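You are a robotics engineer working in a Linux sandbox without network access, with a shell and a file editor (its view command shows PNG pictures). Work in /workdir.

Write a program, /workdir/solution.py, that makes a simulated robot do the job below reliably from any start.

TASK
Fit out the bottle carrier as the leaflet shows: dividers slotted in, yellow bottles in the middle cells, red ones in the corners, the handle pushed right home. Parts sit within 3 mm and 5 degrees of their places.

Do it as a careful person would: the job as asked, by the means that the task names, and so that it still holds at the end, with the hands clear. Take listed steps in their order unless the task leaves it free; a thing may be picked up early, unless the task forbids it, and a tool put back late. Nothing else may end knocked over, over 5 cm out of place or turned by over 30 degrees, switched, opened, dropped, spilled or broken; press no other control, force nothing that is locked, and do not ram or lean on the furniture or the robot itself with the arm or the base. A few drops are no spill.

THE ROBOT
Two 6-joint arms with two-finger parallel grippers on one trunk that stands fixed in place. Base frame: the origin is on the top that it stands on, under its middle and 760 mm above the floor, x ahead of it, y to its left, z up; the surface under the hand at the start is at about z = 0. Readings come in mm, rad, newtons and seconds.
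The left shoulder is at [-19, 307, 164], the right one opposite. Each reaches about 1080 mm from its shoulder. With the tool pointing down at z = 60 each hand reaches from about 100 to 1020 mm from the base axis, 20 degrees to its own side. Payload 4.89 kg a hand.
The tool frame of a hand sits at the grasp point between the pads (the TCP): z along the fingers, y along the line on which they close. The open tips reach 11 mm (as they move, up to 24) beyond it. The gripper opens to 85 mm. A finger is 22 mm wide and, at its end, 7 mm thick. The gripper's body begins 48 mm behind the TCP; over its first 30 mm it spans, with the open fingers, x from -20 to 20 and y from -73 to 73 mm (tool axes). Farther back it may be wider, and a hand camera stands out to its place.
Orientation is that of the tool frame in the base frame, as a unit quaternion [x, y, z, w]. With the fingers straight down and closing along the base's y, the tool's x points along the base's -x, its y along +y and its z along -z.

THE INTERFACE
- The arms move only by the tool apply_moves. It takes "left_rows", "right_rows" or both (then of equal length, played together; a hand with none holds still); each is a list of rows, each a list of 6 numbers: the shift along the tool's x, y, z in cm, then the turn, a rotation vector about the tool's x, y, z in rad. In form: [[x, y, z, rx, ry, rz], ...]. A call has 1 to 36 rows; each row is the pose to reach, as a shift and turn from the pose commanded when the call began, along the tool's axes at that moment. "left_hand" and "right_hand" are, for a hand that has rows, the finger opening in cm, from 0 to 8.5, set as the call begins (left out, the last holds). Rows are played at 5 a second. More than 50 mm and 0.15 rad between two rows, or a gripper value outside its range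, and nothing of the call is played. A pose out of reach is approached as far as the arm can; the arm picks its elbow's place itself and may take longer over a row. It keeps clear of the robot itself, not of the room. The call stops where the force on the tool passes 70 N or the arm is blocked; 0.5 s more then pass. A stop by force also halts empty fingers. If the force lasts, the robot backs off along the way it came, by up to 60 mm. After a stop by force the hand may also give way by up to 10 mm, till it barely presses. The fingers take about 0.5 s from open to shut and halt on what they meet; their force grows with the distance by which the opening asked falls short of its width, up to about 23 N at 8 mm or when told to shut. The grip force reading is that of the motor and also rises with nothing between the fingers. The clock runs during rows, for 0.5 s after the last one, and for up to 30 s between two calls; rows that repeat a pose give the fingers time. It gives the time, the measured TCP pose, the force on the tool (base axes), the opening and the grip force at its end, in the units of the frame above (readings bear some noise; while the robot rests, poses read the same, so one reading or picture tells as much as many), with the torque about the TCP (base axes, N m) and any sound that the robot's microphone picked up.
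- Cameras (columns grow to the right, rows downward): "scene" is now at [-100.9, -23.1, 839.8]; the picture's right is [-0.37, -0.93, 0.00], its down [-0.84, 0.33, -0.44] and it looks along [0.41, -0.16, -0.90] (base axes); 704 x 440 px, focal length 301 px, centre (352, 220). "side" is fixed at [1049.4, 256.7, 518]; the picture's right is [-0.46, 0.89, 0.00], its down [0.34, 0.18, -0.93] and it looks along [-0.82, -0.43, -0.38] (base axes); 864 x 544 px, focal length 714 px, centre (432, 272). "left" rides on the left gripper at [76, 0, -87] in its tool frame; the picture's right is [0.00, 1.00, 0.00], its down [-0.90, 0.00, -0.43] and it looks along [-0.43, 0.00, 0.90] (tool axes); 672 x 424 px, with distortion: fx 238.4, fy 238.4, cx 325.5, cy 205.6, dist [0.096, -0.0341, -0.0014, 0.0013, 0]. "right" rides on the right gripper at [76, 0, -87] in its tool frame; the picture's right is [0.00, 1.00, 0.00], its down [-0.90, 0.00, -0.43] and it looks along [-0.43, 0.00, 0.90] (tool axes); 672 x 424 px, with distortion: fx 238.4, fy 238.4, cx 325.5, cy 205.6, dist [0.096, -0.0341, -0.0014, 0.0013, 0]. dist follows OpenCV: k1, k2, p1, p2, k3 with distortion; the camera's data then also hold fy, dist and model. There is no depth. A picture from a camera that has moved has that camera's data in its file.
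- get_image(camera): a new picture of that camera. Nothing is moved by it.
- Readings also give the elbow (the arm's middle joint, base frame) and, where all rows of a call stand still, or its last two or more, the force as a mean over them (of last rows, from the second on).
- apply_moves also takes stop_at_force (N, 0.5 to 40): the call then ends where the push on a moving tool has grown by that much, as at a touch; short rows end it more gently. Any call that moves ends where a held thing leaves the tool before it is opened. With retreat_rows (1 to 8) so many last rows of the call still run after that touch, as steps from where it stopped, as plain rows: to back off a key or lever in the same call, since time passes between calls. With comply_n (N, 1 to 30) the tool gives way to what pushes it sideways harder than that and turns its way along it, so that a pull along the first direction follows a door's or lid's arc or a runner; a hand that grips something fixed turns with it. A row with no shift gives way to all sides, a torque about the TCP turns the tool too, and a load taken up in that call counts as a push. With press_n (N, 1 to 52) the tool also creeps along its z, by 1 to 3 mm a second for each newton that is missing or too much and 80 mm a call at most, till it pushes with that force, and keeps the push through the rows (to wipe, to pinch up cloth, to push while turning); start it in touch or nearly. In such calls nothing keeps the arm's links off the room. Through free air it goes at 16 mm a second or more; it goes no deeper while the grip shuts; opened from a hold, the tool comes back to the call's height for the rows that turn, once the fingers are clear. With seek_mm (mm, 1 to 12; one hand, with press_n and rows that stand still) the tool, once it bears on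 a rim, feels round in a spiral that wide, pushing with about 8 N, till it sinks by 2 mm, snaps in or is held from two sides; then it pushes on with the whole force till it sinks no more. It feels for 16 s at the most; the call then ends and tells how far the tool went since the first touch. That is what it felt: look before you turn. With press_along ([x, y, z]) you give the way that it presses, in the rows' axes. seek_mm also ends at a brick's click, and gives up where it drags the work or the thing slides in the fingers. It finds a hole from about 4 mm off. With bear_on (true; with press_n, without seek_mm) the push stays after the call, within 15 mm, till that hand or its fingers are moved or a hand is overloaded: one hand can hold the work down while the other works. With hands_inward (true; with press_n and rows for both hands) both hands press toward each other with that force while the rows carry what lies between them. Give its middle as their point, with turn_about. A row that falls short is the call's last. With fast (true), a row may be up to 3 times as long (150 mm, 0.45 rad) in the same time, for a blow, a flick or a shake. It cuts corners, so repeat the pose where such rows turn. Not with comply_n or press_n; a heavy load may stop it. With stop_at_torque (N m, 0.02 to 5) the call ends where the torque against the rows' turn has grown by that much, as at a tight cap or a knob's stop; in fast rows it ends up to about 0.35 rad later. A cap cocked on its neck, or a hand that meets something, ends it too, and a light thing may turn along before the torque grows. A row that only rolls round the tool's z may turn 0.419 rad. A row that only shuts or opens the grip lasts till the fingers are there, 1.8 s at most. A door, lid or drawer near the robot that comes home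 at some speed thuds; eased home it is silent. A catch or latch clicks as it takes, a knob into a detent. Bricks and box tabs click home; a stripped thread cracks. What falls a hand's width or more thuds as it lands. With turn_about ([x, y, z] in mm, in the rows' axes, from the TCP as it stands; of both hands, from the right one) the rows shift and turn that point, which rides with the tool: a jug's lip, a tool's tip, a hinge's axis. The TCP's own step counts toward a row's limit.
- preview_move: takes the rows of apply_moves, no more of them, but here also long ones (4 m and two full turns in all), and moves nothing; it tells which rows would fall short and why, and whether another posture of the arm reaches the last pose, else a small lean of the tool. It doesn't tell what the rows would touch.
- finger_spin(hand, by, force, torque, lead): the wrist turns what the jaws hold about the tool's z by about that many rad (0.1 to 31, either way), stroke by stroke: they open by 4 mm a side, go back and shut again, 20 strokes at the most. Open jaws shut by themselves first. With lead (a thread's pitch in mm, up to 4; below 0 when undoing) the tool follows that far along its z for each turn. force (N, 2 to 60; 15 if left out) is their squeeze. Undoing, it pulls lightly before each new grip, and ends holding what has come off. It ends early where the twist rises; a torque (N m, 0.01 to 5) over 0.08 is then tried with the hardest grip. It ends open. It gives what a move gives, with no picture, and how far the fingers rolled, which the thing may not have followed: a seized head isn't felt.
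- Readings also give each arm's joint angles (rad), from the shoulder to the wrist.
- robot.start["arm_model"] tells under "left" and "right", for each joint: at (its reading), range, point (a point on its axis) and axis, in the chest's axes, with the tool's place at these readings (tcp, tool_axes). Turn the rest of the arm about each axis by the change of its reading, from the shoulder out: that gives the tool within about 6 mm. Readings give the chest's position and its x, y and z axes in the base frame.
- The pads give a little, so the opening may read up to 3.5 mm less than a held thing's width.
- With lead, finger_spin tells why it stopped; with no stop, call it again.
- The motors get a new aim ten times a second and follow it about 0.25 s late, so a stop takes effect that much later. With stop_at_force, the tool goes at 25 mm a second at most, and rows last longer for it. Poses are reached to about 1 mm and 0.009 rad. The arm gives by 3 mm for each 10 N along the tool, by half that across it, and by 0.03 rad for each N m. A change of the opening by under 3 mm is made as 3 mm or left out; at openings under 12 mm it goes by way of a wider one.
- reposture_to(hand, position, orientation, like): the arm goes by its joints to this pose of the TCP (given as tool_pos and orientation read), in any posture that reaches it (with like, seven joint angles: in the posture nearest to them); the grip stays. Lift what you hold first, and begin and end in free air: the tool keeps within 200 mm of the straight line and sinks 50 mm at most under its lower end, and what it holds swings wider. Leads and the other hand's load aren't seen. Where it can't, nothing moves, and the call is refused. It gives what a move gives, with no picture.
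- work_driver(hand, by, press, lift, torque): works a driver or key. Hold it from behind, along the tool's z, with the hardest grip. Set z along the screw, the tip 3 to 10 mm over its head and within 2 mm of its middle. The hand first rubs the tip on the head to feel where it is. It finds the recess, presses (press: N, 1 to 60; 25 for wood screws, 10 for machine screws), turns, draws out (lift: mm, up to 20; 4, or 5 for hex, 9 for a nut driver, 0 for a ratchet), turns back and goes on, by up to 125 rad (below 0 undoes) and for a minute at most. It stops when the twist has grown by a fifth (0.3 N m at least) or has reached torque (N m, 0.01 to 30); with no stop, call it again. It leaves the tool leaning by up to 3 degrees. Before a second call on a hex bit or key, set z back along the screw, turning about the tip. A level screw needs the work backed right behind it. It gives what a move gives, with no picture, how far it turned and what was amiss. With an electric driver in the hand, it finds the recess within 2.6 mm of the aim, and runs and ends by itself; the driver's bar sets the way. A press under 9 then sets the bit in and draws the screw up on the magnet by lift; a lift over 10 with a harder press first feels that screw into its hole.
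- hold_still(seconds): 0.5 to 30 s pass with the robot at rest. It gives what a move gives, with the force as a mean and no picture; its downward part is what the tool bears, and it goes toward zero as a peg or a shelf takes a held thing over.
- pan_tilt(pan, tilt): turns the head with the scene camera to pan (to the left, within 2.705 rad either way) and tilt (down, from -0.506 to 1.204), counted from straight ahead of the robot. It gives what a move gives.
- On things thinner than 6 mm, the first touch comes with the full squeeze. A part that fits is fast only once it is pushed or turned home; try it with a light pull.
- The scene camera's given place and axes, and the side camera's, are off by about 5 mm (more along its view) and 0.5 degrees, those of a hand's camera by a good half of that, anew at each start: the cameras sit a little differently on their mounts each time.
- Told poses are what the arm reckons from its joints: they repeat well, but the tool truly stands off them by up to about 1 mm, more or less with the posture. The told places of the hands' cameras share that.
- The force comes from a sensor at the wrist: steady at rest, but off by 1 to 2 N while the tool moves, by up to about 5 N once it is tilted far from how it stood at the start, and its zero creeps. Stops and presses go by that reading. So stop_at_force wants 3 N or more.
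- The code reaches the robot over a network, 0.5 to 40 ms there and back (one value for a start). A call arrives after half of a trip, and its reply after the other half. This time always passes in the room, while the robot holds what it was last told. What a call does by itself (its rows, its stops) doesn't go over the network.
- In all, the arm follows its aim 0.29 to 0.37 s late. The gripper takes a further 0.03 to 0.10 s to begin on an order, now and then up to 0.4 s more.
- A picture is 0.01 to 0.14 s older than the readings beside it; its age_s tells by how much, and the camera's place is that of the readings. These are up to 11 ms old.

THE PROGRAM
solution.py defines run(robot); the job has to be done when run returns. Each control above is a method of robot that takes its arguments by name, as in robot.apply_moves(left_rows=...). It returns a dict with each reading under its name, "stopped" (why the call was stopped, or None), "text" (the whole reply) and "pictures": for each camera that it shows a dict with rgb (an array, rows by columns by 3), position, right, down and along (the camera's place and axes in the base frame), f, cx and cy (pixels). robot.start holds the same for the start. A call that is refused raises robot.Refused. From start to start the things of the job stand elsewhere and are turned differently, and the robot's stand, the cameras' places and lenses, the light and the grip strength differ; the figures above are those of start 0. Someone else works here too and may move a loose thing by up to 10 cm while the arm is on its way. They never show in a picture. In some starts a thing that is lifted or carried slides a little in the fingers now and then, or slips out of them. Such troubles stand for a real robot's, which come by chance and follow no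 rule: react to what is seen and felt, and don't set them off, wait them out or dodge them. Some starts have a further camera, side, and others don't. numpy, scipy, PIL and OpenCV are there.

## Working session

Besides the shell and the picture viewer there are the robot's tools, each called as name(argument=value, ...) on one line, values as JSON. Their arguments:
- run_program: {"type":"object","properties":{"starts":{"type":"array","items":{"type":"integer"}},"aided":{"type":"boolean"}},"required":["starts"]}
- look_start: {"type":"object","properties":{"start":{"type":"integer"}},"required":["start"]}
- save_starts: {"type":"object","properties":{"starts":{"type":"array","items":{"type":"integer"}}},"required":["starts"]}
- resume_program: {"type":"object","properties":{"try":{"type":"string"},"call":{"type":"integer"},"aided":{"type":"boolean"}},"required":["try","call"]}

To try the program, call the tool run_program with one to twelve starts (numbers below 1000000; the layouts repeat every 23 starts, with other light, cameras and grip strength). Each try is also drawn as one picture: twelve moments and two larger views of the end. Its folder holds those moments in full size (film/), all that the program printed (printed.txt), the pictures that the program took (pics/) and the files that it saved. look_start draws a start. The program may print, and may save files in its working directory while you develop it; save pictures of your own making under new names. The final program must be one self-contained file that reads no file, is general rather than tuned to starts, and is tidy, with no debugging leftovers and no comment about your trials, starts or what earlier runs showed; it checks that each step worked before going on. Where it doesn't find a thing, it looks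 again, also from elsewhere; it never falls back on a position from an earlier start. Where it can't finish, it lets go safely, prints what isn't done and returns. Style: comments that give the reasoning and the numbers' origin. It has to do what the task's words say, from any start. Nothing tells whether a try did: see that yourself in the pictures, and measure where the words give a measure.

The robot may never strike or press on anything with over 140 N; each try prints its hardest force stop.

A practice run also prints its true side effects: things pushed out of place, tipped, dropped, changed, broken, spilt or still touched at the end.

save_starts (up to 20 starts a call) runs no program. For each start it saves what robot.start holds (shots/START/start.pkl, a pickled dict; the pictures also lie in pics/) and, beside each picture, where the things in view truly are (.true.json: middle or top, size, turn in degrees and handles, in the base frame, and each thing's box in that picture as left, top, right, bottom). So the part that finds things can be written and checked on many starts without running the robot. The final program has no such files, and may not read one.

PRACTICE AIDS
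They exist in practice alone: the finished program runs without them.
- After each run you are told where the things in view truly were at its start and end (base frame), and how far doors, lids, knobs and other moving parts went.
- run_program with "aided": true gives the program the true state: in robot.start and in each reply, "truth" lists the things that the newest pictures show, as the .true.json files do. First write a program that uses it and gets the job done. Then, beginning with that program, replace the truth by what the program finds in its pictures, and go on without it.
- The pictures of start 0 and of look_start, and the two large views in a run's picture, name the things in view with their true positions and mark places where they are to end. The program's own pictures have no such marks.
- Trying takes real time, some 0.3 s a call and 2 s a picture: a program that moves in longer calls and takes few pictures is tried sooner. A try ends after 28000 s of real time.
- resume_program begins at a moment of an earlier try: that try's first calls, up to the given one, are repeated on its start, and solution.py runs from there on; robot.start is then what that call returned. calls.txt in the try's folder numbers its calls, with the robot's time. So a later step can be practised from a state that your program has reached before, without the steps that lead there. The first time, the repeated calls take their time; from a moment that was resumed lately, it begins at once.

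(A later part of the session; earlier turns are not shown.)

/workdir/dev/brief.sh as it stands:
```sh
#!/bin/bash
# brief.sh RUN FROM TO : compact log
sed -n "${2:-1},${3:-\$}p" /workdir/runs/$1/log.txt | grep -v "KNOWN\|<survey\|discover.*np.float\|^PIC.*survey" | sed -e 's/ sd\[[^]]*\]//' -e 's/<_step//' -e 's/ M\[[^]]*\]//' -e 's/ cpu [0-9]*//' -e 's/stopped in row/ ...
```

run_program(starts=[98,104,102,103,105,106,108,109], aided=true)

```text
start 98: the program ran to its end; ended at 771 s after 294 calls; force stops 0; side effects: none; picture: runs/042_start98/film.png
truly, at the start (base frame, mm): long divider middle [376.0, 159.0, 52.0], turned -92.0 degrees; short divider middle [253.0, 173.0, 60.0], turned -2.0 degrees; short divider middle [250.0, 83.0, 60.0], turned -2.0 degrees; carrier handle middle [149.0, 164.0, 31.0], turned 178.0 degrees; small red bottle middle [318.0, -409.0, 97.0], turned -107.0 degrees; small yellow bottle middle [304.0, -496.0, 97.0], turned -94.0 degrees; small red bottle middle [436.0, -365.0, 28.0], turned -162.0 degrees; small red bottle middle [223.0, -498.0, 97.0], turned -107.0 degrees; small yellow bottle middle [224.0, -321.0, 97.0], turned -90.0 degrees; small red bottle middle [224.0, -409.0, 97.0], turned -73.0 degrees; bottle carrier middle [225.0, -117.0, 110.0], turned -90.0 degrees; bottle board middle [270.0, -409.0, 7.0], turned -90.0 degrees; divider board middle [271.0, 162.0, 19.0], turned -92.0 degrees; glass middle [606.0, 121.0, 45.0], turned 166.0 degrees; water carafe middle [610.0, 228.0, 105.0], turned 180.0 degrees
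truly, at the end (base frame, mm): long divider middle [225.0, -114.0, 46.0], turned -90.0 degrees; short divider middle [225.0, -147.0, 54.0], turned 0.0 degrees; short divider middle [226.0, -81.0, 54.0], turned 0.0 degrees; carrier handle middle [225.0, -118.0, 200.0], turned 180.0 degrees; small red bottle middle [192.0, -180.0, 91.0], turned -66.0 degrees; small yellow bottle middle [192.0, -114.0, 91.0], turned -22.0 degrees; small red bottle middle [257.0, -50.0, 91.0], turned -178.0 degrees; small red bottle middle [192.0, -48.0, 91.0], turned -122.0 degrees; small yellow bottle middle [258.0, -114.0, 91.0], turned -46.0 degrees; small red bottle middle [258.0, -180.0, 91.0], turned -14.0 degrees
The red bottle: it slipped from the fingers. Looking again.
The carrier is fitted out.

start 104: the program ran to its end; ended at 721 s after 278 calls; force stops 0; side effects: none; picture: runs/042_start104/film.png
truly, at the start (base frame, mm): long divider middle [390.0, 248.0, 52.0], turned -92.0 degrees; short divider middle [267.0, 262.0, 60.0], turned -2.0 degrees; short divider middle [264.0, 172.0, 60.0], turned -2.0 degrees; carrier handle middle [163.0, 254.0, 31.0], turned 178.0 degrees; small red bottle middle [317.0, -287.0, 97.0], turned -107.0 degrees; small yellow bottle middle [317.0, -375.0, 97.0], turned -90.0 degrees; small red bottle middle [317.0, -199.0, 97.0], turned -73.0 degrees; small red bottle middle [223.0, -375.0, 97.0], turned -107.0 degrees; small yellow bottle middle [223.0, -199.0, 97.0], turned -90.0 degrees; small red bottle middle [223.0, -287.0, 97.0], turned -73.0 degrees; bottle carrier leaflet middle [546.0, -378.0, 133.0], turned -92.0 degrees; glass middle [606.0, 222.0, 45.0], turned 173.0 degrees; water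 carafe middle [610.0, 328.0, 105.0], turned 180.0 degrees; bottle board middle [270.0, -287.0, 7.0], turned -90.0 degrees; divider board middle [285.0, 252.0, 19.0], turned -92.0 degrees; bottle carrier middle [225.0, -17.0, 110.0], turned -90.0 degrees
truly, at the end (base frame, mm): long divider middle [225.0, -16.0, 46.0], turned -89.0 degrees; short divider middle [226.0, -50.0, 54.0], turned 1.0 degrees; short divider middle [225.0, 17.0, 54.0], turned 1.0 degrees; carrier handle middle [225.0, -19.0, 200.0], turned -179.0 degrees; small red bottle middle [259.0, -80.0, 91.0], turned -76.0 degrees; small yellow bottle middle [193.0, -17.0, 91.0], turned -29.0 degrees; small red bottle middle [193.0, -82.0, 91.0], turned -58.0 degrees; small red bottle middle [257.0, 51.0, 91.0], turned 177.0 degrees; small yellow bottle middle [258.0, -19.0, 91.0], turned -77.0 degrees; small red bottle middle [192.0, 50.0, 91.0], turned -27.0 degrees
The short divider: it slipped from the fingers. Looking again.
The carrier is fitted out.

start 102: the program ran to its end; ended at 1114 s after 486 calls; force stops 0; side effects: none; picture: runs/042_start102/film.png
truly, at the start (base frame, mm): long divider middle [375.0, 175.0, 52.0], turned -88.0 degrees; short divider middle [251.0, 181.0, 60.0], turned 2.0 degrees; short divider middle [254.0, 91.0, 60.0], turned 2.0 degrees; carrier handle middle [148.0, 167.0, 31.0], turned -178.0 degrees; small red bottle middle [317.0, -387.0, 97.0], turned -107.0 degrees; small yellow bottle middle [317.0, -475.0, 97.0], turned -90.0 degrees; small red bottle middle [317.0, -300.0, 97.0], turned -74.0 degrees; small red bottle middle [223.0, -475.0, 97.0], turned -107.0 degrees; small yellow bottle middle [223.0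, -299.0, 97.0], turned -90.0 degrees; small red bottle middle [223.0, -387.0, 97.0], turned -73.0 degrees; bottle carrier leaflet middle [556.0, -490.0, 133.0], turned -91.0 degrees; bottle board middle [270.0, -387.0, 7.0], turned -90.0 degrees; glass middle [592.0, 77.0, 45.0], turned -169.0 degrees; bottle carrier middle [225.0, -117.0, 110.0], turned -90.0 degrees; water carafe middle [610.0, 228.0, 105.0], turned -180.0 degrees
truly, at the end (base frame, mm): long divider middle [225.0, -116.0, 46.0], turned -90.0 degrees; short divider middle [225.0, -82.0, 54.0], turned 0.0 degrees; short divider middle [226.0, -149.0, 54.0], turned 0.0 degrees; carrier handle middle [148.0, 167.0, 31.0], turned -178.0 degrees; small red bottle middle [317.0, -387.0, 97.0], turned -107.0 degrees; small yellow bottle middle [265.0, -613.0, 28.0], turned 179.0 degrees; small red bottle middle [317.0, -300.0, 97.0], turned -74.0 degrees; small red bottle middle [223.0, -475.0, 97.0], turned -107.0 degrees; small yellow bottle middle [193.0, -115.0, 91.0], turned -59.0 degrees; small red bottle middle [223.0, -387.0, 97.0], turned -73.0 degrees; divider board middle [270.0, 172.0, 19.0], turned -88.0 degrees; water carafe middle [610.0, 228.0, 105.0], turned -180.0 degrees; glass middle [592.0, 77.0, 45.0], turned -169.0 degrees; orange middle [520.0, 413.0, 38.0], turned -177.0 degrees; fruit bowl middle [555.0, 403.0, 36.0], turned -180.0 degrees; bottle carrier middle [225.0, -116.0, 110.0], turned -90.0 degrees
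The yellow bottle: it cannot be seen in the fingers. Looking again.
The yellow bottle: it cannot be seen in the fingers. Looking again.
The yellow bottle: it did not go into its opening. Looking again.
The yellow bottle: it did not go into its opening. Looking again.
The yellow bottle: there is no room to stand it up. Looking again.
The yellow bottle: there is no room to stand it up. Looking again.
The yellow bottle: there is no room to stand it up. Looking again.
The yellow bottle: there is no room to stand it up. Looking again.
The yellow bottle: there is no room to stand it up. Looking again.
The yellow bottle: there is no room to stand it up. Looking again.
The yellow bottle: there is no room to stand it up. Looking again.
The yellow bottle: there is no room to stand it up. Looking again.
The yellow bottle: there is no room to stand it up. Looking again.
The yellow bottle: there is no room to stand it up. Looking again.
The yellow bottle: there is no room to stand it up. Looking again.
The yellow bottle: there is no room to stand it up. Looking again.
Stopped: the yellow bottle could not be put in.
Not done: yellow bottle, red bottle, red bottle, red bottle, red bottle, handle.

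start 103: the program ran to its end; ended at 688 s after 275 calls; force stops 0; side effects: none; picture: runs/042_start103/film.png
truly, at the start (base frame, mm): long divider middle [387.0, 267.0, 52.0], turned -88.0 degrees; short divider middle [263.0, 273.0, 60.0], turned 2.0 degrees; short divider middle [266.0, 183.0, 60.0], turned 2.0 degrees; carrier handle middle [160.0, 258.0, 31.0], turned -178.0 degrees; small red bottle middle [312.0, -304.0, 97.0], turned -104.0 degrees; small yellow bottle middle [309.0, -394.0, 97.0], turned -91.0 degrees; small red bottle middle [313.0, -218.0, 97.0], turned -74.0 degrees; small red bottle middle [215.0, -392.0, 97.0], turned -108.0 degrees; small yellow bottle middle [219.0, -216.0, 97.0], turned -91.0 degrees; small red bottle middle [217.0, -304.0, 97.0], turned -74.0 degrees; bottle carrier leaflet middle [545.0, -389.0, 133.0], turned -92.0 degrees; water carafe middle [610.0, 328.0, 105.0], turned 180.0 degrees; glass middle [568.0, 191.0, 45.0], turned 155.0 degrees
truly, at the end (base frame, mm): long divider middle [225.0, -16.0, 46.0], turned -90.0 degrees; short divider middle [225.0, 17.0, 54.0], turned 0.0 degrees; short divider middle [225.0, -49.0, 54.0], turned 0.0 degrees; carrier handle middle [225.0, -19.0, 199.0], turned 180.0 degrees; small red bottle middle [257.0, -82.0, 91.0], turned -63.0 degrees; small yellow bottle middle [191.0, -18.0, 91.0], turned -27.0 degrees; small red bottle middle [192.0, -82.0, 91.0], turned -60.0 degrees; small red bottle middle [257.0, 50.0, 91.0], turned 176.0 degrees; small yellow bottle middle [258.0, -16.0, 91.0], turned -75.0 degrees; small red bottle middle [192.0, 49.0, 91.0], turned -14.0 degrees
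The yellow bottle: it slipped from the fingers. Looking again.
The carrier is fitted out.

start 105: the program ran to its end; ended at 665 s after 251 calls; force stops 0; side effects: none; picture: runs/042_start105/film.png
truly, at the start (base frame, mm): long divider middle [389.0, 157.0, 52.0], turned -91.0 degrees; short divider middle [267.0, 169.0, 60.0], turned -1.0 degrees; short divider middle [265.0, 79.0, 60.0], turned -1.0 degrees; carrier handle middle [163.0, 160.0, 31.0], turned 179.0 degrees; small red bottle middle [314.0, -401.0, 97.0], turned -104.0 degrees; small yellow bottle middle [344.0, -498.0, 97.0], turned -45.0 degrees; small red bottle middle [326.0, -294.0, 97.0], turned -93.0 degrees; small red bottle middle [225.0, -494.0, 97.0], turned -104.0 degrees; small yellow bottle middle [215.0, -319.0, 97.0], turned -87.0 degrees; small red bottle middle [220.0, -406.0, 97.0], turned -70.0 degrees; glass middle [599.0, 86.0, 45.0], turned 149.0 degrees; water carafe middle [610.0, 228.0, 105.0], turned -180.0 degrees; bottle carrier middle [225.0, -117.0, 110.0], turned -90.0 degrees; bottle board middle [267.0, -404.0, 7.0], turned -87.0 degrees; bottle carrier leaflet middle [550.0, -411.0, 133.0], turned -89.0 degrees; divider board middle [284.0, 159.0, 19.0], turned -91.0 degrees
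truly, at the end (base frame, mm): long divider middle [225.0, -116.0, 46.0], turned -90.0 degrees; short divider middle [225.0, -149.0, 54.0], turned 0.0 degrees; short divider middle [225.0, -83.0, 54.0], turned 0.0 degrees; carrier handle middle [225.0, -119.0, 199.0], turned -180.0 degrees; small red bottle middle [258.0, -183.0, 91.0], turned -59.0 degrees; small yellow bottle middle [192.0, -117.0, 91.0], turned 15.0 degrees; small red bottle middle [192.0, -183.0, 91.0], turned -78.0 degrees; small red bottle middle [190.0, -50.0, 91.0], turned 167.0 degrees; small yellow bottle middle [258.0, -116.0, 91.0], turned -42.0 degrees; small red bottle middle [257.0, -50.0, 91.0], turned -128.0 degrees
The carrier is fitted out.

start 106: the program ran to its end; ended at 663 s after 252 calls; force stops 0; side effects: none; picture: runs/042_start106/film.png
truly, at the start (base frame, mm): long divider middle [388.0, 242.0, 52.0], turned -92.0 degrees; short divider middle [266.0, 255.0, 60.0], turned -2.0 degrees; short divider middle [263.0, 165.0, 60.0], turned -2.0 degrees; carrier handle middle [162.0, 247.0, 31.0], turned 178.0 degrees; small red bottle middle [317.0, -287.0, 97.0], turned -107.0 degrees; small yellow bottle middle [290.0, -371.0, 97.0], turned -5.0 degrees; small red bottle middle [317.0, -199.0, 97.0], turned -73.0 degrees; small red bottle middle [216.0, -407.0, 97.0], turned -93.0 degrees; small yellow bottle middle [223.0, -199.0, 97.0], turned -90.0 degrees; small red bottle middle [223.0, -287.0, 97.0], turned -73.0 degrees; bottle carrier leaflet middle [549.0, -365.0, 133.0], turned -92.0 degrees; glass middle [558.0, 167.0, 45.0], turned 151.0 degrees; water carafe middle [610.0, 328.0, 105.0], turned 180.0 degrees; bottle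 board middle [270.0, -287.0, 7.0], turned -90.0 degrees
truly, at the end (base frame, mm): long divider middle [225.0, -18.0, 46.0], turned -90.0 degrees; short divider middle [225.0, -51.0, 54.0], turned 0.0 degrees; short divider middle [225.0, 15.0, 54.0], turned 0.0 degrees; carrier handle middle [225.0, -21.0, 199.0], turned 180.0 degrees; small red bottle middle [192.0, -84.0, 91.0], turned -76.0 degrees; small yellow bottle middle [191.0, -17.0, 91.0], turned 55.0 degrees; small red bottle middle [257.0, -83.0, 91.0], turned -58.0 degrees; small red bottle middle [258.0, 48.0, 91.0], turned -167.0 degrees; small yellow bottle middle [258.0, -16.0, 91.0], turned -74.0 degrees; small red bottle middle [191.0, 48.0, 91.0], turned -28.0 degrees
The carrier is fitted out.

start 108: the program ran to its end; ended at 671 s after 251 calls; force stops 0; side effects: none; picture: runs/042_start108/film.png
truly, at the start (base frame, mm): long divider middle [384.0, 194.0, 52.0], turned -89.0 degrees; short divider middle [261.0, 201.0, 60.0], turned 1.0 degrees; short divider middle [263.0, 111.0, 60.0], turned 1.0 degrees; carrier handle middle [157.0, 187.0, 31.0], turned -179.0 degrees; small red bottle middle [317.0, -337.0, 97.0], turned -107.0 degrees; small yellow bottle middle [317.0, -425.0, 97.0], turned -90.0 degrees; small red bottle middle [317.0, -249.0, 97.0], turned -70.0 degrees; small red bottle middle [222.0, -425.0, 97.0], turned -106.0 degrees; small yellow bottle middle [223.0, -249.0, 97.0], turned -90.0 degrees; small red bottle middle [223.0, -337.0, 97.0], turned -73.0 degrees; bottle carrier leaflet middle [549.0, -396.0, 133.0], turned -88.0 degrees; bottle board middle [270.0, -337.0, 7.0], turned -90.0 degrees; glass middle [603.0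, 142.0, 45.0], turned 171.0 degrees; water carafe middle [610.0, 278.0, 105.0], turned -180.0 degrees; bottle carrier middle [225.0, -67.0, 110.0], turned -90.0 degrees
truly, at the end (base frame, mm): long divider middle [225.0, -66.0, 46.0], turned -90.0 degrees; short divider middle [225.0, -33.0, 54.0], turned 0.0 degrees; short divider middle [225.0, -99.0, 54.0], turned 0.0 degrees; carrier handle middle [225.0, -69.0, 199.0], turned -180.0 degrees; small red bottle middle [193.0, -133.0, 91.0], turned -62.0 degrees; small yellow bottle middle [192.0, -67.0, 91.0], turned -30.0 degrees; small red bottle middle [258.0, -132.0, 91.0], turned -55.0 degrees; small red bottle middle [258.0, -1.0, 91.0], turned -151.0 degrees; small yellow bottle middle [258.0, -66.0, 91.0], turned -74.0 degrees; small red bottle middle [192.0, -2.0, 91.0], turned -13.0 degrees
The carrier is fitted out.

start 109: the program ran to its end; ended at 886 s after 334 calls; force stops 0; side effects: none; picture: runs/042_start109/film.png
truly, at the start (base frame, mm): long divider middle [388.0, 162.0, 52.0], turned -92.0 degrees; short divider middle [266.0, 177.0, 60.0], turned -2.0 degrees; short divider middle [262.0, 87.0, 60.0], turned -2.0 degrees; carrier handle middle [162.0, 170.0, 31.0], turned 178.0 degrees; small red bottle middle [319.0, -402.0, 97.0], turned -104.0 degrees; small yellow bottle middle [323.0, -490.0, 97.0], turned -87.0 degrees; small red bottle middle [302.0, -310.0, 97.0], turned -86.0 degrees; small red bottle middle [229.0, -495.0, 97.0], turned -104.0 degrees; small yellow bottle middle [221.0, -319.0, 97.0], turned -87.0 degrees; small red bottle middle [225.0, -407.0, 97.0], turned -70.0 degrees; glass middle [572.0, 88.0, 45.0], turned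 -174.0 degrees; water carafe middle [610.0, 228.0, 105.0], turned 180.0 degrees; bottle carrier middle [225.0, -117.0, 110.0], turned -90.0 degrees; bottle board middle [272.0, -404.0, 7.0], turned -87.0 degrees
truly, at the end (base frame, mm): long divider middle [225.0, -116.0, 46.0], turned 90.0 degrees; short divider middle [225.0, -149.0, 54.0], turned 0.0 degrees; short divider middle [226.0, -83.0, 54.0], turned 0.0 degrees; carrier handle middle [225.0, -119.0, 200.0], turned -180.0 degrees; small red bottle middle [192.0, -181.0, 91.0], turned -59.0 degrees; small yellow bottle middle [192.0, -116.0, 91.0], turned -33.0 degrees; small red bottle middle [258.0, -182.0, 91.0], turned -56.0 degrees; small red bottle middle [194.0, -49.0, 91.0], turned -178.0 degrees; small yellow bottle middle [258.0, -117.0, 91.0], turned -42.0 degrees; small red bottle middle [260.0, -50.0, 91.0], turned -97.0 degrees
The long divider: it slipped from the fingers. Looking again.
The yellow bottle: it slipped from the fingers. Looking again.
The carrier is fitted out.
```

```bash
cd /workdir; grep -n ">>>\|=== STEP" runs/042_start102/log.txt | head -30
```

```text
50:=== STEP ('long', None) [0.0, 0.0, 8.0]
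104:=== STEP ('short', None) [33.0, 0.0, 8.0]
160:=== STEP ('short', None) [-33.0, 0.0, 8.0]
213:=== STEP ('bottle', 'yellow') [0.0, -33.0, 8.0]
291:>>> The yellow bottle: it cannot be seen in the fingers. Looking again.
417:>>> The yellow bottle: it cannot be seen in the fingers. Looking again.
594:>>> The yellow bottle: it did not go into its opening. Looking again.
738:>>> The yellow bottle: it did not go into its opening. Looking again.
846:=== STEP ('bottle', 'yellow') [0.0, 33.0, 8.0]
848:>>> The yellow bottle: there is no room to stand it up. Looking again.
883:>>> The yellow bottle: there is no room to stand it up. Looking again.
918:>>> The yellow bottle: there is no room to stand it up. Looking again.
953:>>> The yellow bottle: there is no room to stand it up. Looking again.
988:>>> The yellow bottle: there is no room to stand it up. Looking again.
1023:>>> The yellow bottle: there is no room to stand it up. Looking again.
1058:>>> The yellow bottle: there is no room to stand it up. Looking again.
1093:>>> The yellow bottle: there is no room to stand it up. Looking again.
1128:>>> The yellow bottle: there is no room to stand it up. Looking again.
1163:>>> The yellow bottle: there is no room to stand it up. Looking again.
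1198:>>> The yellow bottle: there is no room to stand it up. Looking again.
1233:>>> The yellow bottle: there is no room to stand it up. Looking again.
1267:>>> Stopped: the yellow bottle could not be put in.
1268:>>> Not done: yellow bottle, red bottle, red bottle, red bottle, red bottle, handle.
```

View /workdir/runs/042_start102/film.png

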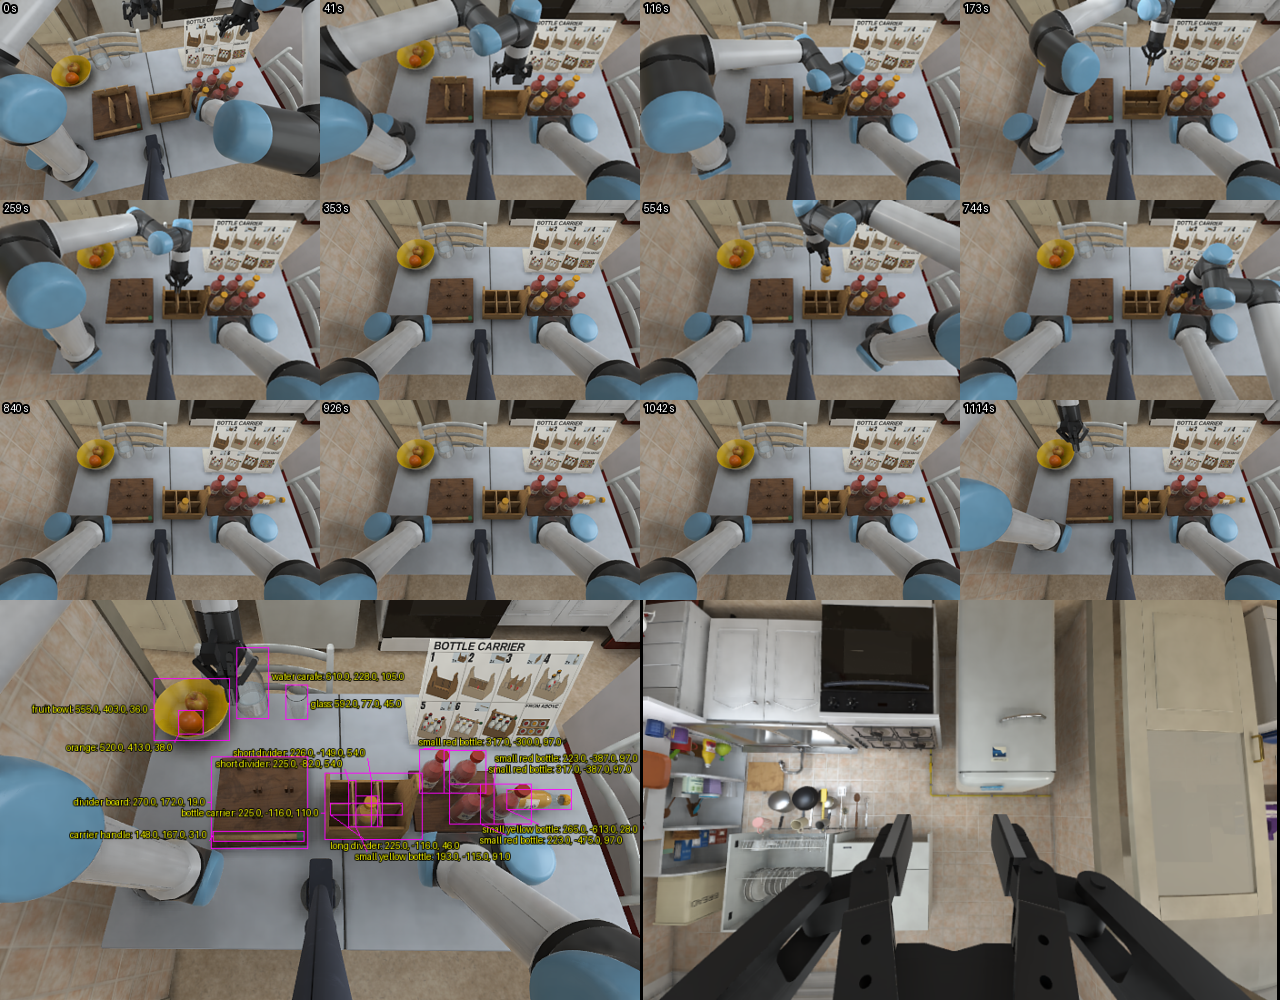

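```bash
cd /workdir/dev; W=190 ./brief.sh 042_start102 213 300
```

```text
=== STEP ('bottle','yellow') [0.0,-33.0,8.0]
CHOSE bottle [317.0,-475.0,95.0] 10.6 ('right',[0.0,0.0,163.0],'lean',20.0)
  l t286.8 n18 f p[399.3,287.7,728.8] F[-1.0,0.1,-0.6] w0.0 travel<park<travel 
  r t290.7 n16 f p[316.1,-476.6,268.8] F[0.0,0.1,0.3] w51.9 travel<reach<take 
PIC 030_review right review<reach<take
   f bottle s0.53 n41 [0.9,0.1,0.1] ERR[0.8,0.8,-1.1] tilt 0/0.0 fit
   f bottle s0.69 n40 [1.9,0.5,0.0] ERR[1.9,1.1,-1.2] tilt 0/0.0 fit
   f bottle s0.75 n95 [0.6,0.0,0.1] ERR[1.1,0.1,-1.6] tilt 0/0.0 fit
   f bottle s0.78 n95 [1.1,0.3,0.0] ERR[1.5,0.4,-1.6] tilt 0/0.0 fit
   f bottle s0.70 n170 [1.3,-0.1,-0.3] ERR[1.3,0.7,-1.4] tilt 0/0.0 fit
   f bottle s0.71 n170 [1.6,-0.3,-0.0] ERR[1.6,0.5,-1.1] tilt 0/0.0 fit
   f bottle s0.62 n116 [0.6,-0.1,-0.1] ERR[0.9,0.6,-1.7] tilt 0/0.0 fit
   f bottle s0.60 n116 [0.9,-0.1,0.0] ERR[1.2,0.5,-1.5] tilt 0/0.0 fit
   f bottle s0.64 n108 [0.9,0.0,0.1] ERR[1.1,-0.1,-1.4] tilt 0/0.0 fit
   f bottle s0.67 n108 [1.3,0.1,-0.0] ERR[1.5,0.0,-1.5] tilt 0/0.0 fit
  r t294.0 n7 f8.0 p[317.5,-475.7,231.8] F[-0.4,0.0,0.8] w51.9 reach<take 
PIC 031_review right review<reach<take
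   f bottle s0.74 n34 [-0.1,0.1,0.0] ERR[1.9,1.2,-1.2] tilt 0/0.0 fit
   f bottle s0.71 n34 [-0.1,0.3,0.0] ERR[1.8,1.4,-1.2] tilt 0/0.0 fit
   f bottle s0.71 n92 [0.3,0.3,0.2] ERR[1.4,0.4,-1.4] tilt 0/0.0 fit
   f bottle s0.72 n92 [0.5,0.6,0.0] ERR[1.6,0.7,-1.6] tilt 0/0.0 fit
   f bottle s0.71 n168 [-0.0,0.1,0.0] ERR[1.3,0.7,-1.4] tilt 0/0.0 fit
   f bottle s0.71 n168 [-0.0,0.1,-0.0] ERR[1.3,0.8,-1.4] tilt 0/0.0 fit
   f bottle s0.57 n122 [-0.0,-0.1,0.0] ERR[0.9,0.5,-1.7] tilt 0/0.0 fit
   f bottle s0.58 n122 [0.0,-0.1,0.0] ERR[0.9,0.5,-1.7] tilt 0/0.0 fit
   f bottle s0.66 n106 [0.2,0.3,-0.1] ERR[1.3,0.2,-1.5] tilt 0/0.0 fit
   f bottle s0.67 n106 [0.3,0.4,-0.1] ERR[1.4,0.3,-1.5] tilt 0/0.0 fit
  r t298.1 n8 f8.0 p[317.6,-475.7,176.2] F[-0.1,0.4,0.8] w51.9 reach<take 
  r t299.8 n4 f p[317.6,-475.5,176.4] F[-0.5,1.2,1.7] w26.8 grip<shut<take 
  r t302.1 n8 f p[316.8,-475.5,227.3] F[-0.3,-0.1,-3.3] w26.8 take 
  r t308.4 n27 f p[343.0,-116.4,276.4] F[0.1,0.3,-4.6] w26.8 travel<carry<arrive 
PIC 032_sight right sight<arrive
   f bottle s0.32 n76 [-0.4] ERR[0.7,1.3,-0.9] tilt 0/0.2 measure_load
   f bottle s0.32 n85 [10.2,-0.0,17.1,-0.0,-7.7,-0.0] ERR[0.7,-4.3,-11.9] tilt 0/7.6 measure_load
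   f carrier s0.72 n285 [0.1,1.4,-0.6,0.0] ERR[0.8,1.2,-0.6] tilt 0/0.0 dyaw 0.2 fit
   f carrier s0.72 n282 [-0.1,1.7,-0.2,0.0] ERR[1.1,1.3,-0.2] tilt 0/0.0 dyaw 0.1 fit
  r t310.6 n6 f p[343.5,-115.9,376.3] F[0.3,0.3,-5.1] w26.8 arrive 
PIC 033_sight right sight<arrive
   f bottle s0.35 n77 [-0.6] ERR[0.2,0.8,-2.2] tilt 0/0.2 measure_load
   f bottle s0.34 n81 [12.6,0.1,12.4,0.0,-7.5,0.0] ERR[0.1,-5.7,-7.8] tilt 0/7.3 measure_load
   f carrier s0.70 n297 [-0.1,0.6,-0.4,0.1] ERR[1.4,1.3,-0.9] tilt 0/0.0 dyaw 0.2 fit
   f carrier s0.71 n294 [-0.2,0.8,-0.1,0.1] ERR[1.6,1.4,-0.7] tilt 0/0.0 dyaw 0.2 fit
  r t313.6 n10 f p[345.5,-115.1,275.6] F[0.1,0.3,-4.7] w26.4 travel<carry<arrive 
PIC 034_sight right sight<arrive
   f bottle s0.35 n79 [-8.1] ERR[0.2,1.6,-3.4] tilt 0/0.2 measure_load
   f bottle s0.33 n86 [9.5,-0.1,18.9,-0.0,-7.6,-0.0] ERR[0.3,-4.1,-8.6] tilt 0/7.5 measure_load
   f carrier s0.72 n287 [-0.1,-0.4,0.3,-0.1] ERR[1.0,1.4,-0.6] tilt 0/0.0 dyaw 0.1 fit
   f carrier s0.71 n287 [-0.1,-0.5,0.2,-0.1] ERR[0.9,1.3,-0.7] tilt 0/0.0 dyaw 0.2 fit
  r t315.8 n6 f p[345.5,-115.9,375.4] F[-0.2,-0.3,-5.0] w26.4 arrive 
PIC 035_sight right sight<arrive
   f bottle s0.32 n78 [-13.0] ERR[0.2,1.1,-1.5] tilt 0/0.2 measure_load
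   f bottle s0.35 n87 [7.2,-0.1,25.5,-0.0,-6.8,-0.0] ERR[0.2,-5.7,-9.0] tilt 0/6.8 measure_load
   f carrier s0.70 n298 [0.2,0.1,0.0,0.1] ERR[1.1,1.1,-0.6] tilt 0/0.0 dyaw 0.2 fit
   f carrier s0.69 n298 [0.3,0.2,0.0,0.1] ERR[1.1,1.1,-0.6] tilt 0/0.0 dyaw 0.2 fit
  r t318.9 n10 f p[345.5,-114.9,275.8] F[0.1,0.4,-4.0] w26.4 travel<carry<arrive 
PIC 036_sight right sight<arrive
   f bottle s0.26 n72 [0.3] ERR[0.3,1.0,12.2] tilt 0/0.1 measure_load
   f bottle s0.30 n87 [7.4,0.0,25.0,-0.0,-7.7,-0.0] ERR[0.3,-4.8,-7.9] tilt 0/7.6 measure_load
   f carrier s0.72 n289 [-0.1,-0.1,0.1,-0.1] ERR[1.0,1.2,-0.5] tilt 0/0.0 dyaw 0.1 fit
   f carrier s0.72 n289 [-0.2,-0.1,0.1,-0.1] ERR[1.0,1.3,-0.5] tilt 0/0.0 dyaw 0.2 fit
  r t321.1 n6 f p[345.0,-115.8,375.7] F[0.1,0.8,-5.3] w26.4 arrive 
PIC 037_sight right sight<arrive
   f bottle s0.32 n77 [-12.4] ERR[0.5,1.2,-0.6] tilt 0/0.3 measure_load
   f bottle s0.32 n86 [8.1,-0.1,22.8,-0.0,-7.2,-0.0] ERR[0.6,-5.0,-5.8] tilt 0/7.2 measure_load
   f carrier s0.73 n299 [-0.1,0.3,-0.1,0.1] ERR[1.4,1.3,-0.7] tilt 0/0.0 dyaw 0.3 fit
   f carrier s0.73 n299 [-0.2,0.4,-0.0,0.1] ERR[1.5,1.4,-0.5] tilt 0/0.0 dyaw 0.2 fit
  r t324.1 n10 f p[345.5,-114.6,275.8] F[0.3,0.1,-4.5] w26.4 travel<carry<arrive 
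PIC 038_sight right sight<arrive
   f bottle s0.24 n72 [0.4] ERR[-0.1,1.4,12.3] tilt 0/0.3 measure_load
   f bottle s0.30 n77 [12.4,-0.0,13.2,-0.0,-7.4,-0.0] ERR[-0.0,-5.4,4.9] tilt 0/7.4 measure_load
   f carrier s0.69 n291 [-0.1,-0.5,0.1,-0.1] ERR[0.9,1.5,-0.5] tilt 0/0.0 dyaw 0.2 fit
   f carrier s0.68 n292 [-0.2,-0.5,0.0,-0.1] ERR[0.8,1.5,-0.6] tilt 0/0.0 dyaw 0.2 fit
  r t326.3 n6 f p[344.9,-115.6,375.9] F[0.1,0.0,-5.1] w26.4 arrive 
PIC 039_sight right sight<arrive
   f bottle s0.29 n79 [-13.3] ERR[0.4,1.4,-1.3] tilt 0/0.3 measure_load
   f bottle s0.31 n86 [8.2,-0.0,23.2,-0.0,-6.9,-0.0] ERR[0.4,-5.5,-6.0] tilt 0/6.9 measure_load
   f carrier s0.73 n301 [0.2,0.3,-0.1,0.1] ERR[1.2,1.3,-0.7] tilt 0/0.0 dyaw 0.2 fit
   f carrier s0.73 n301 [0.2,0.3,-0.1,0.1] ERR[1.2,1.2,-0.6] tilt 0/0.0 dyaw 0.2 fit
>>> The yellow bottle: it cannot be seen in the fingers. Looking again.
  r t328.2 n5 f p[344.9,-115.5,401.9] F[0.3,0.7,-5.3] w26.4 let_go 
  r t335.5 n32 f p[317.6,-474.3,226.5] F[0.2,0.3,-3.7] w26.4 travel<carry<set_down 
PIC 040_set_down right set_down<let_go
   f bottle s0.41 n81 [-7.1] ERR[1.5,0.5,5.5] tilt 0/0.2 measure_load
   f bottle s0.53 n78 [-5.1,-0.3,13.5,0.1,-0.0,0.0] ERR[1.9,0.3,-1.8] tilt 0/0.2 measure_load
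  r t337.8 n7 f8.0 p[317.1,-474.5,215.4] F[-0.3,-0.2,-3.1] w26.4 set_down<let_go 
PIC 041_set_down right set_down<let_go
   f bottle s0.60 n79 [-0.3] ERR[1.4,0.1,-2.2] tilt 0/0.2 measure_load
  r t340.6 n7 f8.0 p[316.8,-474.9,189.4] F[-0.4,0.2,-1.4] w26.4 set_down<let_go row 7: TOUCH
```

```bash
cd /workdir/dev; W=190 ./brief.sh 042_start102 450 600
```

```text
CHOSE bottle [317.0,-475.0,96.0] 10.6 ('right',[0.0,0.0,163.0],'lean',20.0)
  l t470.1 n15 f p[399.4,286.7,729.8] F[-0.7,0.4,0.0] w0.0 travel<park<travel 
  r t474.0 n16 f p[317.9,-474.5,268.1] F[0.6,-0.5,0.6] w51.9 travel<reach<take 
PIC 064_review right review<reach<take
   f bottle s0.62 n146 [0.3,0.3,0.3] ERR[1.6,1.3,-0.7] tilt 0/0.0 fit
   f bottle s0.63 n146 [0.3,0.5,0.1] ERR[1.7,1.5,-0.9] tilt 0/0.0 fit
   f bottle s0.72 n169 [0.6,-0.1,-0.2] ERR[1.3,0.9,-1.3] tilt 0/0.0 fit
   f bottle s0.71 n169 [0.8,-0.2,0.0] ERR[1.4,0.8,-1.1] tilt 0/0.0 fit
   f bottle s0.60 n116 [0.4,-0.1,-0.2] ERR[0.9,0.8,-1.3] tilt 0/0.0 fit
   f bottle s0.59 n116 [0.7,-0.3,-0.1] ERR[1.1,0.7,-1.2] tilt 0/0.0 fit
   f bottle s0.74 n103 [0.3,-0.0,0.0] ERR[1.4,0.6,-0.8] tilt 0/0.0 fit
   f bottle s0.74 n102 [0.5,0.0,0.0] ERR[1.5,0.6,-0.8] tilt 0/0.0 fit
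   f bottle s0.62 n43 [0.6,0.2,0.1] ERR[1.2,1.2,-0.8] tilt 0/0.0 fit
   f bottle s0.70 n42 [1.3,0.4,0.0] ERR[2.0,1.4,-0.9] tilt 0/0.0 fit
   f bottle s0.66 n110 [0.7,0.0,-0.0] ERR[1.0,0.5,-1.2] tilt 0/0.0 fit
   f bottle s0.68 n108 [0.9,0.1,-0.1] ERR[1.3,0.5,-1.3] tilt 0/0.0 fit
  r t477.4 n7 f8.0 p[317.9,-474.5,231.6] F[-0.9,0.0,0.4] w51.9 reach<take 
PIC 065_review right review<reach<take
   f bottle s0.66 n144 [0.1,0.0,0.2] ERR[1.8,1.3,-0.6] tilt 0/0.0 fit
   f bottle s0.65 n144 [0.1,0.1,0.2] ERR[1.8,1.3,-0.6] tilt 0/0.0 fit
   f bottle s0.69 n166 [0.1,0.0,0.0] ERR[1.4,0.9,-1.3] tilt 0/0.0 fit
   f bottle s0.68 n166 [0.1,0.0,-0.0] ERR[1.4,0.9,-1.3] tilt 0/0.0 fit
   f bottle s0.59 n122 [0.1,-0.2,0.0] ERR[1.0,0.7,-1.3] tilt 0/0.0 fit
   f bottle s0.58 n122 [0.2,-0.2,0.1] ERR[1.0,0.6,-1.2] tilt 0/0.0 fit
   f bottle s0.72 n92 [0.2,0.1,0.1] ERR[1.6,0.7,-0.8] tilt 0/0.0 fit
   f bottle s0.71 n92 [0.2,0.2,0.0] ERR[1.6,0.8,-0.8] tilt 0/0.0 fit
   f bottle s0.66 n34 [0.0,-0.0,-0.0] ERR[2.0,1.4,-0.9] tilt 0/0.0 fit
   f bottle s0.68 n33 [0.1,-0.3,-0.0] ERR[2.1,1.2,-0.9] tilt 0/0.0 fit
   f bottle s0.63 n106 [-0.0,0.1,-0.1] ERR[1.0,0.5,-1.3] tilt 0/0.0 fit
   f bottle s0.64 n106 [0.0,0.1,-0.1] ERR[1.0,0.5,-1.3] tilt 0/0.0 fit
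  r t481.6 n8 f8.0 p[318.4,-474.9,176.2] F[-0.5,-0.3,0.5] w51.9 reach<take 
  r t483.3 n4 f p[318.4,-474.3,176.5] F[-0.8,0.9,0.5] w26.4 grip<shut<take 
  r t485.6 n8 f p[318.1,-474.4,227.1] F[0.2,0.3,-4.3] w26.4 take 
  r t492.1 n28 f p[344.1,-114.7,276.0] F[0.0,0.7,-5.5] w26.4 travel<carry<arrive 
PIC 066_sight right sight<arrive
   f bottle s0.29 n75 [-0.7] ERR[-0.1,0.8,-1.5] tilt 0/0.1 measure_load
   f bottle s0.31 n87 [8.8,-0.1,18.0,-0.0,-7.0,-0.0] ERR[0.0,-4.9,-13.8] tilt 0/6.9 measure_load
   f carrier s0.68 n282 [-0.2,-0.2,0.2,0.1] ERR[1.1,1.4,-0.7] tilt 0/0.0 dyaw 0.2 fit
   f carrier s0.68 n282 [-0.3,-0.2,0.2,0.1] ERR[1.1,1.5,-0.7] tilt 0/0.0 dyaw 0.2 fit
  r t494.3 n6 f p[344.4,-114.2,375.2] F[-0.1,0.4,-5.3] w26.4 arrive 
PIC 067_sight right sight<arrive
   f bottle s0.41 n73 [0.3] ERR[0.2,1.3,-1.3] tilt 0/0.1 measure_load
   f bottle s0.32 n77 [12.2,0.0,10.5,-0.0,-6.9,-0.0] ERR[0.2,-5.0,-6.4] tilt 0/6.9 measure_load
   f carrier s0.68 n297 [0.1,0.1,-0.0,0.0] ERR[1.2,1.3,-0.7] tilt 0/0.0 dyaw 0.2 fit
   f carrier s0.68 n297 [0.1,0.1,0.0,0.0] ERR[1.2,1.3,-0.7] tilt 0/0.0 dyaw 0.2 fit
  r t497.4 n10 f p[345.1,-113.7,275.8] F[0.0,0.1,-4.7] w26.4 travel<carry<arrive 
PIC 068_sight right sight<arrive
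   f bottle s0.36 n74 [-1.0] ERR[-0.1,0.8,-2.0] tilt 0/0.1 measure_load
   f bottle s0.31 n85 [9.8,0.1,16.2,-0.0,-7.0,-0.0] ERR[-0.1,-5.1,-12.0] tilt 0/6.9 measure_load
   f carrier s0.69 n290 [0.1,-0.4,0.2,-0.1] ERR[0.8,1.2,-0.5] tilt 0/0.0 dyaw 0.2 fit
   f carrier s0.68 n290 [0.2,-0.5,0.0,-0.0] ERR[0.7,1.1,-0.7] tilt 0/0.0 dyaw 0.2 fit
  r t499.6 n6 f p[345.0,-114.2,375.1] F[0.0,0.2,-5.0] w26.4 arrive 
PIC 069_sight right sight<arrive
   f bottle s0.42 n72 [-1.0] ERR[-0.1,1.4,-2.7] tilt 0/0.1 measure_load
   f bottle s0.30 n77 [13.3,-0.1,8.6,-0.0,-6.7,-0.0] ERR[0.0,-5.6,-4.4] tilt 0/6.7 measure_load
   f carrier s0.70 n301 [0.0,0.4,-0.2,0.0] ERR[1.2,1.2,-0.7] tilt 0/0.0 dyaw 0.2 fit
   f carrier s0.69 n301 [-0.0,0.5,-0.1,0.0] ERR[1.3,1.2,-0.6] tilt 0/0.0 dyaw 0.2 fit
  r t502.6 n10 f p[345.6,-113.9,275.6] F[0.0,0.6,-4.7] w26.4 travel<carry<arrive 
PIC 070_sight right sight<arrive
   f bottle s0.36 n74 [-0.9] ERR[0.5,0.7,-2.1] tilt 0/0.1 measure_load
   f bottle s0.31 n77 [11.0,-0.1,12.7,-0.0,-6.8,-0.0] ERR[0.6,-5.4,-8.5] tilt 0/6.8 measure_load
   f carrier s0.71 n290 [-0.1,-0.3,0.0,-0.0] ERR[1.0,1.3,-0.7] tilt 0/0.0 dyaw 0.2 fit
   f carrier s0.70 n290 [-0.1,-0.3,-0.0,-0.0] ERR[0.9,1.3,-0.7] tilt 0/0.0 dyaw 0.2 fit
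  r t504.8 n6 f p[344.9,-114.6,375.8] F[-0.1,0.6,-5.2] w26.4 arrive 
PIC 071_sight right sight<arrive
   f bottle s0.35 n73 [0.0] ERR[-0.2,1.0,-1.0] tilt 0/0.1 measure_load
   f bottle s0.53 n73 [-0.8,-0.2,0.7,0.0,-1.8,0.0] ERR[0.0,3.7,-1.9] tilt 0/1.8 measure_load
   f carrier s0.71 n300 [0.0,0.3,-0.1,-0.0] ERR[1.2,1.3,-0.8] tilt 0/0.0 dyaw 0.1 fit
   f carrier s0.70 n300 [-0.0,0.3,-0.0,-0.0] ERR[1.3,1.3,-0.7] tilt 0/0.0 dyaw 0.1 fit
  r t516.0 n12 f6 p[193.1,-114.1,275.8] F[-0.2,-0.3,-4.8] w26.4 leg<advance 
PIC 072_sight right sight<leg<advance
   f bottle s0.33 n74 [-1.1] ERR[0.4,4.2,-3.0] tilt 1/0.4 measure_load
   f bottle s0.37 n80 [10.9,-0.2,19.4,0.0,-3.2,0.0] ERR[0.6,-8.9,-15.7] tilt 1/3.5 measure_load
   f carrier s0.66 n332 [0.1,0.2,0.4,-0.0] ERR[1.5,1.2,-0.4] tilt 0/0.0 dyaw 0.1 fit
   f carrier s0.65 n332 [0.1,0.3,0.4,-0.0] ERR[1.5,1.2,-0.4] tilt 0/0.0 dyaw 0.1 fit
  r t518.5 n8 f6 p[193.2,-114.4,261.2] F[0.1,1.2,-3.2] w26.4 leg<advance row 6: TOUCH
PIC 073_sight right sight<leg<advance
   f bottle s0.38 n73 [-0.7] ERR[0.5,4.5,-3.2] tilt 2/0.1 measure_load
   f bottle s0.44 n85 [10.7,-0.1,21.7,0.0,-2.4,0.0] ERR[0.7,-10.5,-18.4] tilt 2/2.4 measure_load
   f carrier s0.63 n326 [0.2,-0.2,0.2,0.0] ERR[1.3,1.0,-0.2] tilt 0/0.0 dyaw 0.1 fit
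   f carrier s0.63 n327 [0.3,-0.2,0.2,0.0] ERR[1.3,0.9,-0.2] tilt 0/0.0 dyaw 0.1 fit
  r t520.3 n4 f20.0 p[192.3,-117.0,274.8] F[0.0,0.1,-5.3] w26.4 leg<advance 
  r t522.4 n8 f6 p[192.6,-116.2,261.0] F[0.2,1.6,-3.3] w26.4 leg<advance row 5: TOUCH
PIC 074_sight right sight<leg<advance
   f bottle s0.41 n72 [-0.0] ERR[0.8,4.8,-1.8] tilt 3/0.1 measure_load
   f bottle s0.44 n94 [11.9,-0.1,23.6,0.0,-3.6,0.0] ERR[0.9,-10.4,-18.9] tilt 3/3.7 measure_load
   f carrier s0.63 n324 [-0.3,-0.2,0.1,0.0] ERR[1.1,1.2,-0.1] tilt 0/0.0 dyaw 0.1 fit
   f carrier s0.63 n323 [-0.3,-0.2,0.1,0.0] ERR[1.1,1.3,-0.1] tilt 0/0.0 dyaw 0.1 fit
  r t524.3 n4 f20.0 p[193.2,-113.3,274.7] F[-0.1,0.6,-5.2] w26.4 leg<advance 
  r t526.4 n8 f6 p[193.7,-113.1,260.7] F[0.3,1.1,-3.0] w26.4 leg<advance row 6: TOUCH
PIC 075_sight right sight<leg<advance
   f bottle s0.29 n73 [-0.5] ERR[0.9,5.9,-2.5] tilt 3/0.1 measure_load
   f bottle s0.41 n95 [12.5,-0.1,23.4,0.0,-2.7,0.0] ERR[1.0,-10.9,-18.9] tilt 3/2.8 measure_load
   f carrier s0.63 n325 [0.1,0.1,0.1,-0.0] ERR[1.2,1.1,-0.0] tilt 0/0.0 dyaw 0.1 fit
   f carrier s0.63 n325 [0.2,0.1,0.0,-0.0] ERR[1.2,1.0,-0.1] tilt 0/0.0 dyaw 0.1 fit
  r t528.2 n4 f20.0 p[191.4,-113.9,273.4] F[0.5,0.3,-5.9] w26.4 leg<advance 
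  r t530.4 n7 f7 p[191.6,-114.3,260.5] F[-0.4,0.2,-3.0] w26.4 leg<advance row 5: TOUCH
PIC 076_sight right sight<leg<advance
   f bottle s0.36 n72 [0.7] ERR[0.8,5.3,-1.5] tilt 4/0.1 measure_load
   f bottle s0.41 n96 [13.6,-0.2,21.5,0.0,-3.4,0.0] ERR[0.9,-11.0,-16.8] tilt 4/3.3 measure_load
   f carrier s0.64 n321 [0.1,0.1,0.1,0.0] ERR[1.3,1.0,0.1] tilt 0/0.0 dyaw 0.1 fit
   f carrier s0.63 n321 [0.1,0.1,0.1,0.0] ERR[1.3,1.0,0.1] tilt 0/0.0 dyaw 0.1 fit
  r t532.2 n4 f20.0 p[194.3,-115.4,273.3] F[-0.1,0.4,-5.4] w26.4 leg<advance 
  r t534.3 n7 f7 p[194.5,-115.6,260.5] F[-0.3,1.1,-3.1] w26.4 leg<advance row 5: TOUCH
PIC 077_sight right sight<leg<advance
   f bottle s0.31 n70 [1.2] ERR[0.7,6.1,-1.0] tilt 4/0.1 measure_load
   f bottle s0.37 n97 [13.6,-0.1,22.2,0.0,-3.1,0.0] ERR[0.8,-10.8,-17.4] tilt 4/3.1 measure_load
   f carrier s0.63 n322 [-0.4,-0.2,-0.0,-0.1] ERR[1.1,1.4,0.1] tilt 0/0.0 dyaw 0.0 fit
   f carrier s0.63 n322 [-0.5,-0.2,0.0,-0.1] ERR[1.1,1.4,0.1] tilt 0/0.0 dyaw 0.0 fit
  r t536.2 n4 f20.0 p[191.0,-118.4,273.1] F[0.4,0.3,-5.6] w26.4 leg<advance 
  r t538.3 n7 f7 p[191.2,-117.6,260.6] F[-0.2,1.1,-2.7] w26.4 leg<advance row 5: TOUCH
PIC 078_sight right sight<leg<advance
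   f bottle s0.27 n72 [0.6] ERR[0.4,7.1,-1.6] tilt 5/0.1 measure_load
   f bottle s0.41 n100 [13.5,-0.1,24.8,0.0,-2.8,0.0] ERR[0.5,-11.0,-19.8] tilt 5/2.8 measure_load
   f carrier s0.63 n318 [0.2,0.2,0.2,0.1] ERR[1.3,1.1,0.2] tilt 0/0.0 dyaw 0.1 fit
   f carrier s0.63 n318 [0.2,0.3,0.1,0.1] ERR[1.4,1.1,0.2] tilt 0/0.0 dyaw 0.1 fit
  r t540.2 n4 f20.0 p[194.6,-111.1,273.7] F[-0.4,0.1,-5.3] w26.4 leg<advance 
  r t542.3 n7 f7 p[194.9,-111.4,259.9] F[-0.1,1.8,-2.7] w26.4 leg<advance row 5: TOUCH
PIC 079_sight right sight<leg<advance
   f bottle s0.29 n70 [1.5] ERR[0.1,6.8,-0.3] tilt 5/0.3 measure_load
   f bottle s0.41 n101 [12.0,-0.1,29.4,0.0,-2.3,0.0] ERR[0.2,-12.3,-24.6] tilt 5/2.6 measure_load
   f carrier s0.64 n327 [0.1,0.0,0.0,0.0] ERR[1.4,1.0,0.3] tilt 0/0.0 dyaw 0.1 fit
   f carrier s0.65 n327 [0.1,0.0,0.1,0.0] ERR[1.4,1.0,0.3] tilt 0/0.0 dyaw 0.1 fit
  r t544.1 n4 f20.0 p[193.5,-115.3,272.5] F[0.6,0.6,-5.8] w26.4 leg<advance 
  r t546.4 n7 f12 p[193.7,-114.3,259.7] F[0.4,1.4,-3.0] w26.4 leg<advance row 5: TOUCH
PIC 080_sight right sight<leg<advance
   f bottle s0.24 n70 [1.9] ERR[-0.1,7.7,-0.1] tilt 6/0.1 measure_load
   f bottle s0.44 n100 [14.3,-0.0,26.6,-0.0,-2.1,0.0] ERR[-0.0,-12.8,-21.2] tilt 6/2.2 measure_load
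   f carrier s0.62 n324 [-0.1,-0.3,-0.1,-0.0] ERR[1.1,1.1,0.1] tilt 0/0.0 dyaw 0.1 fit
   f carrier s0.62 n324 [-0.1,-0.3,-0.1,-0.0] ERR[1.1,1.1,0.1] tilt 0/0.0 dyaw 0.1 fit
  r t554.3 n10 f20.0 p[345.0,-115.5,277.8] F[-0.2,0.2,-4.7] w26.4 advance 
>>> The yellow bottle: it did not go into its opening. Looking again.
  r t557.0 n10 f p[344.2,-115.8,402.7] F[-0.3,0.4,-5.6] w26.4 let_go 
  r t564.3 n32 f p[317.4,-474.3,229.9] F[-0.2,0.0,-3.4] w26.4 travel<carry<set_down 
PIC 081_set_down right set_down<let_go
   f bottle s0.29 n70 [1.8] ERR[7.9,3.8,-1.0] tilt 6/0.6 measure_load
   f bottle s0.62 n73 [-3.5,0.1,1.8,-0.0,6.3,-0.0] ERR[3.0,1.1,-5.7] tilt 6/6.2 measure_load
  r t567.0 n7 f8.0 p[314.4,-476.7,206.6] F[-0.1,0.1,-3.3] w26.4 set_down<let_go 
```

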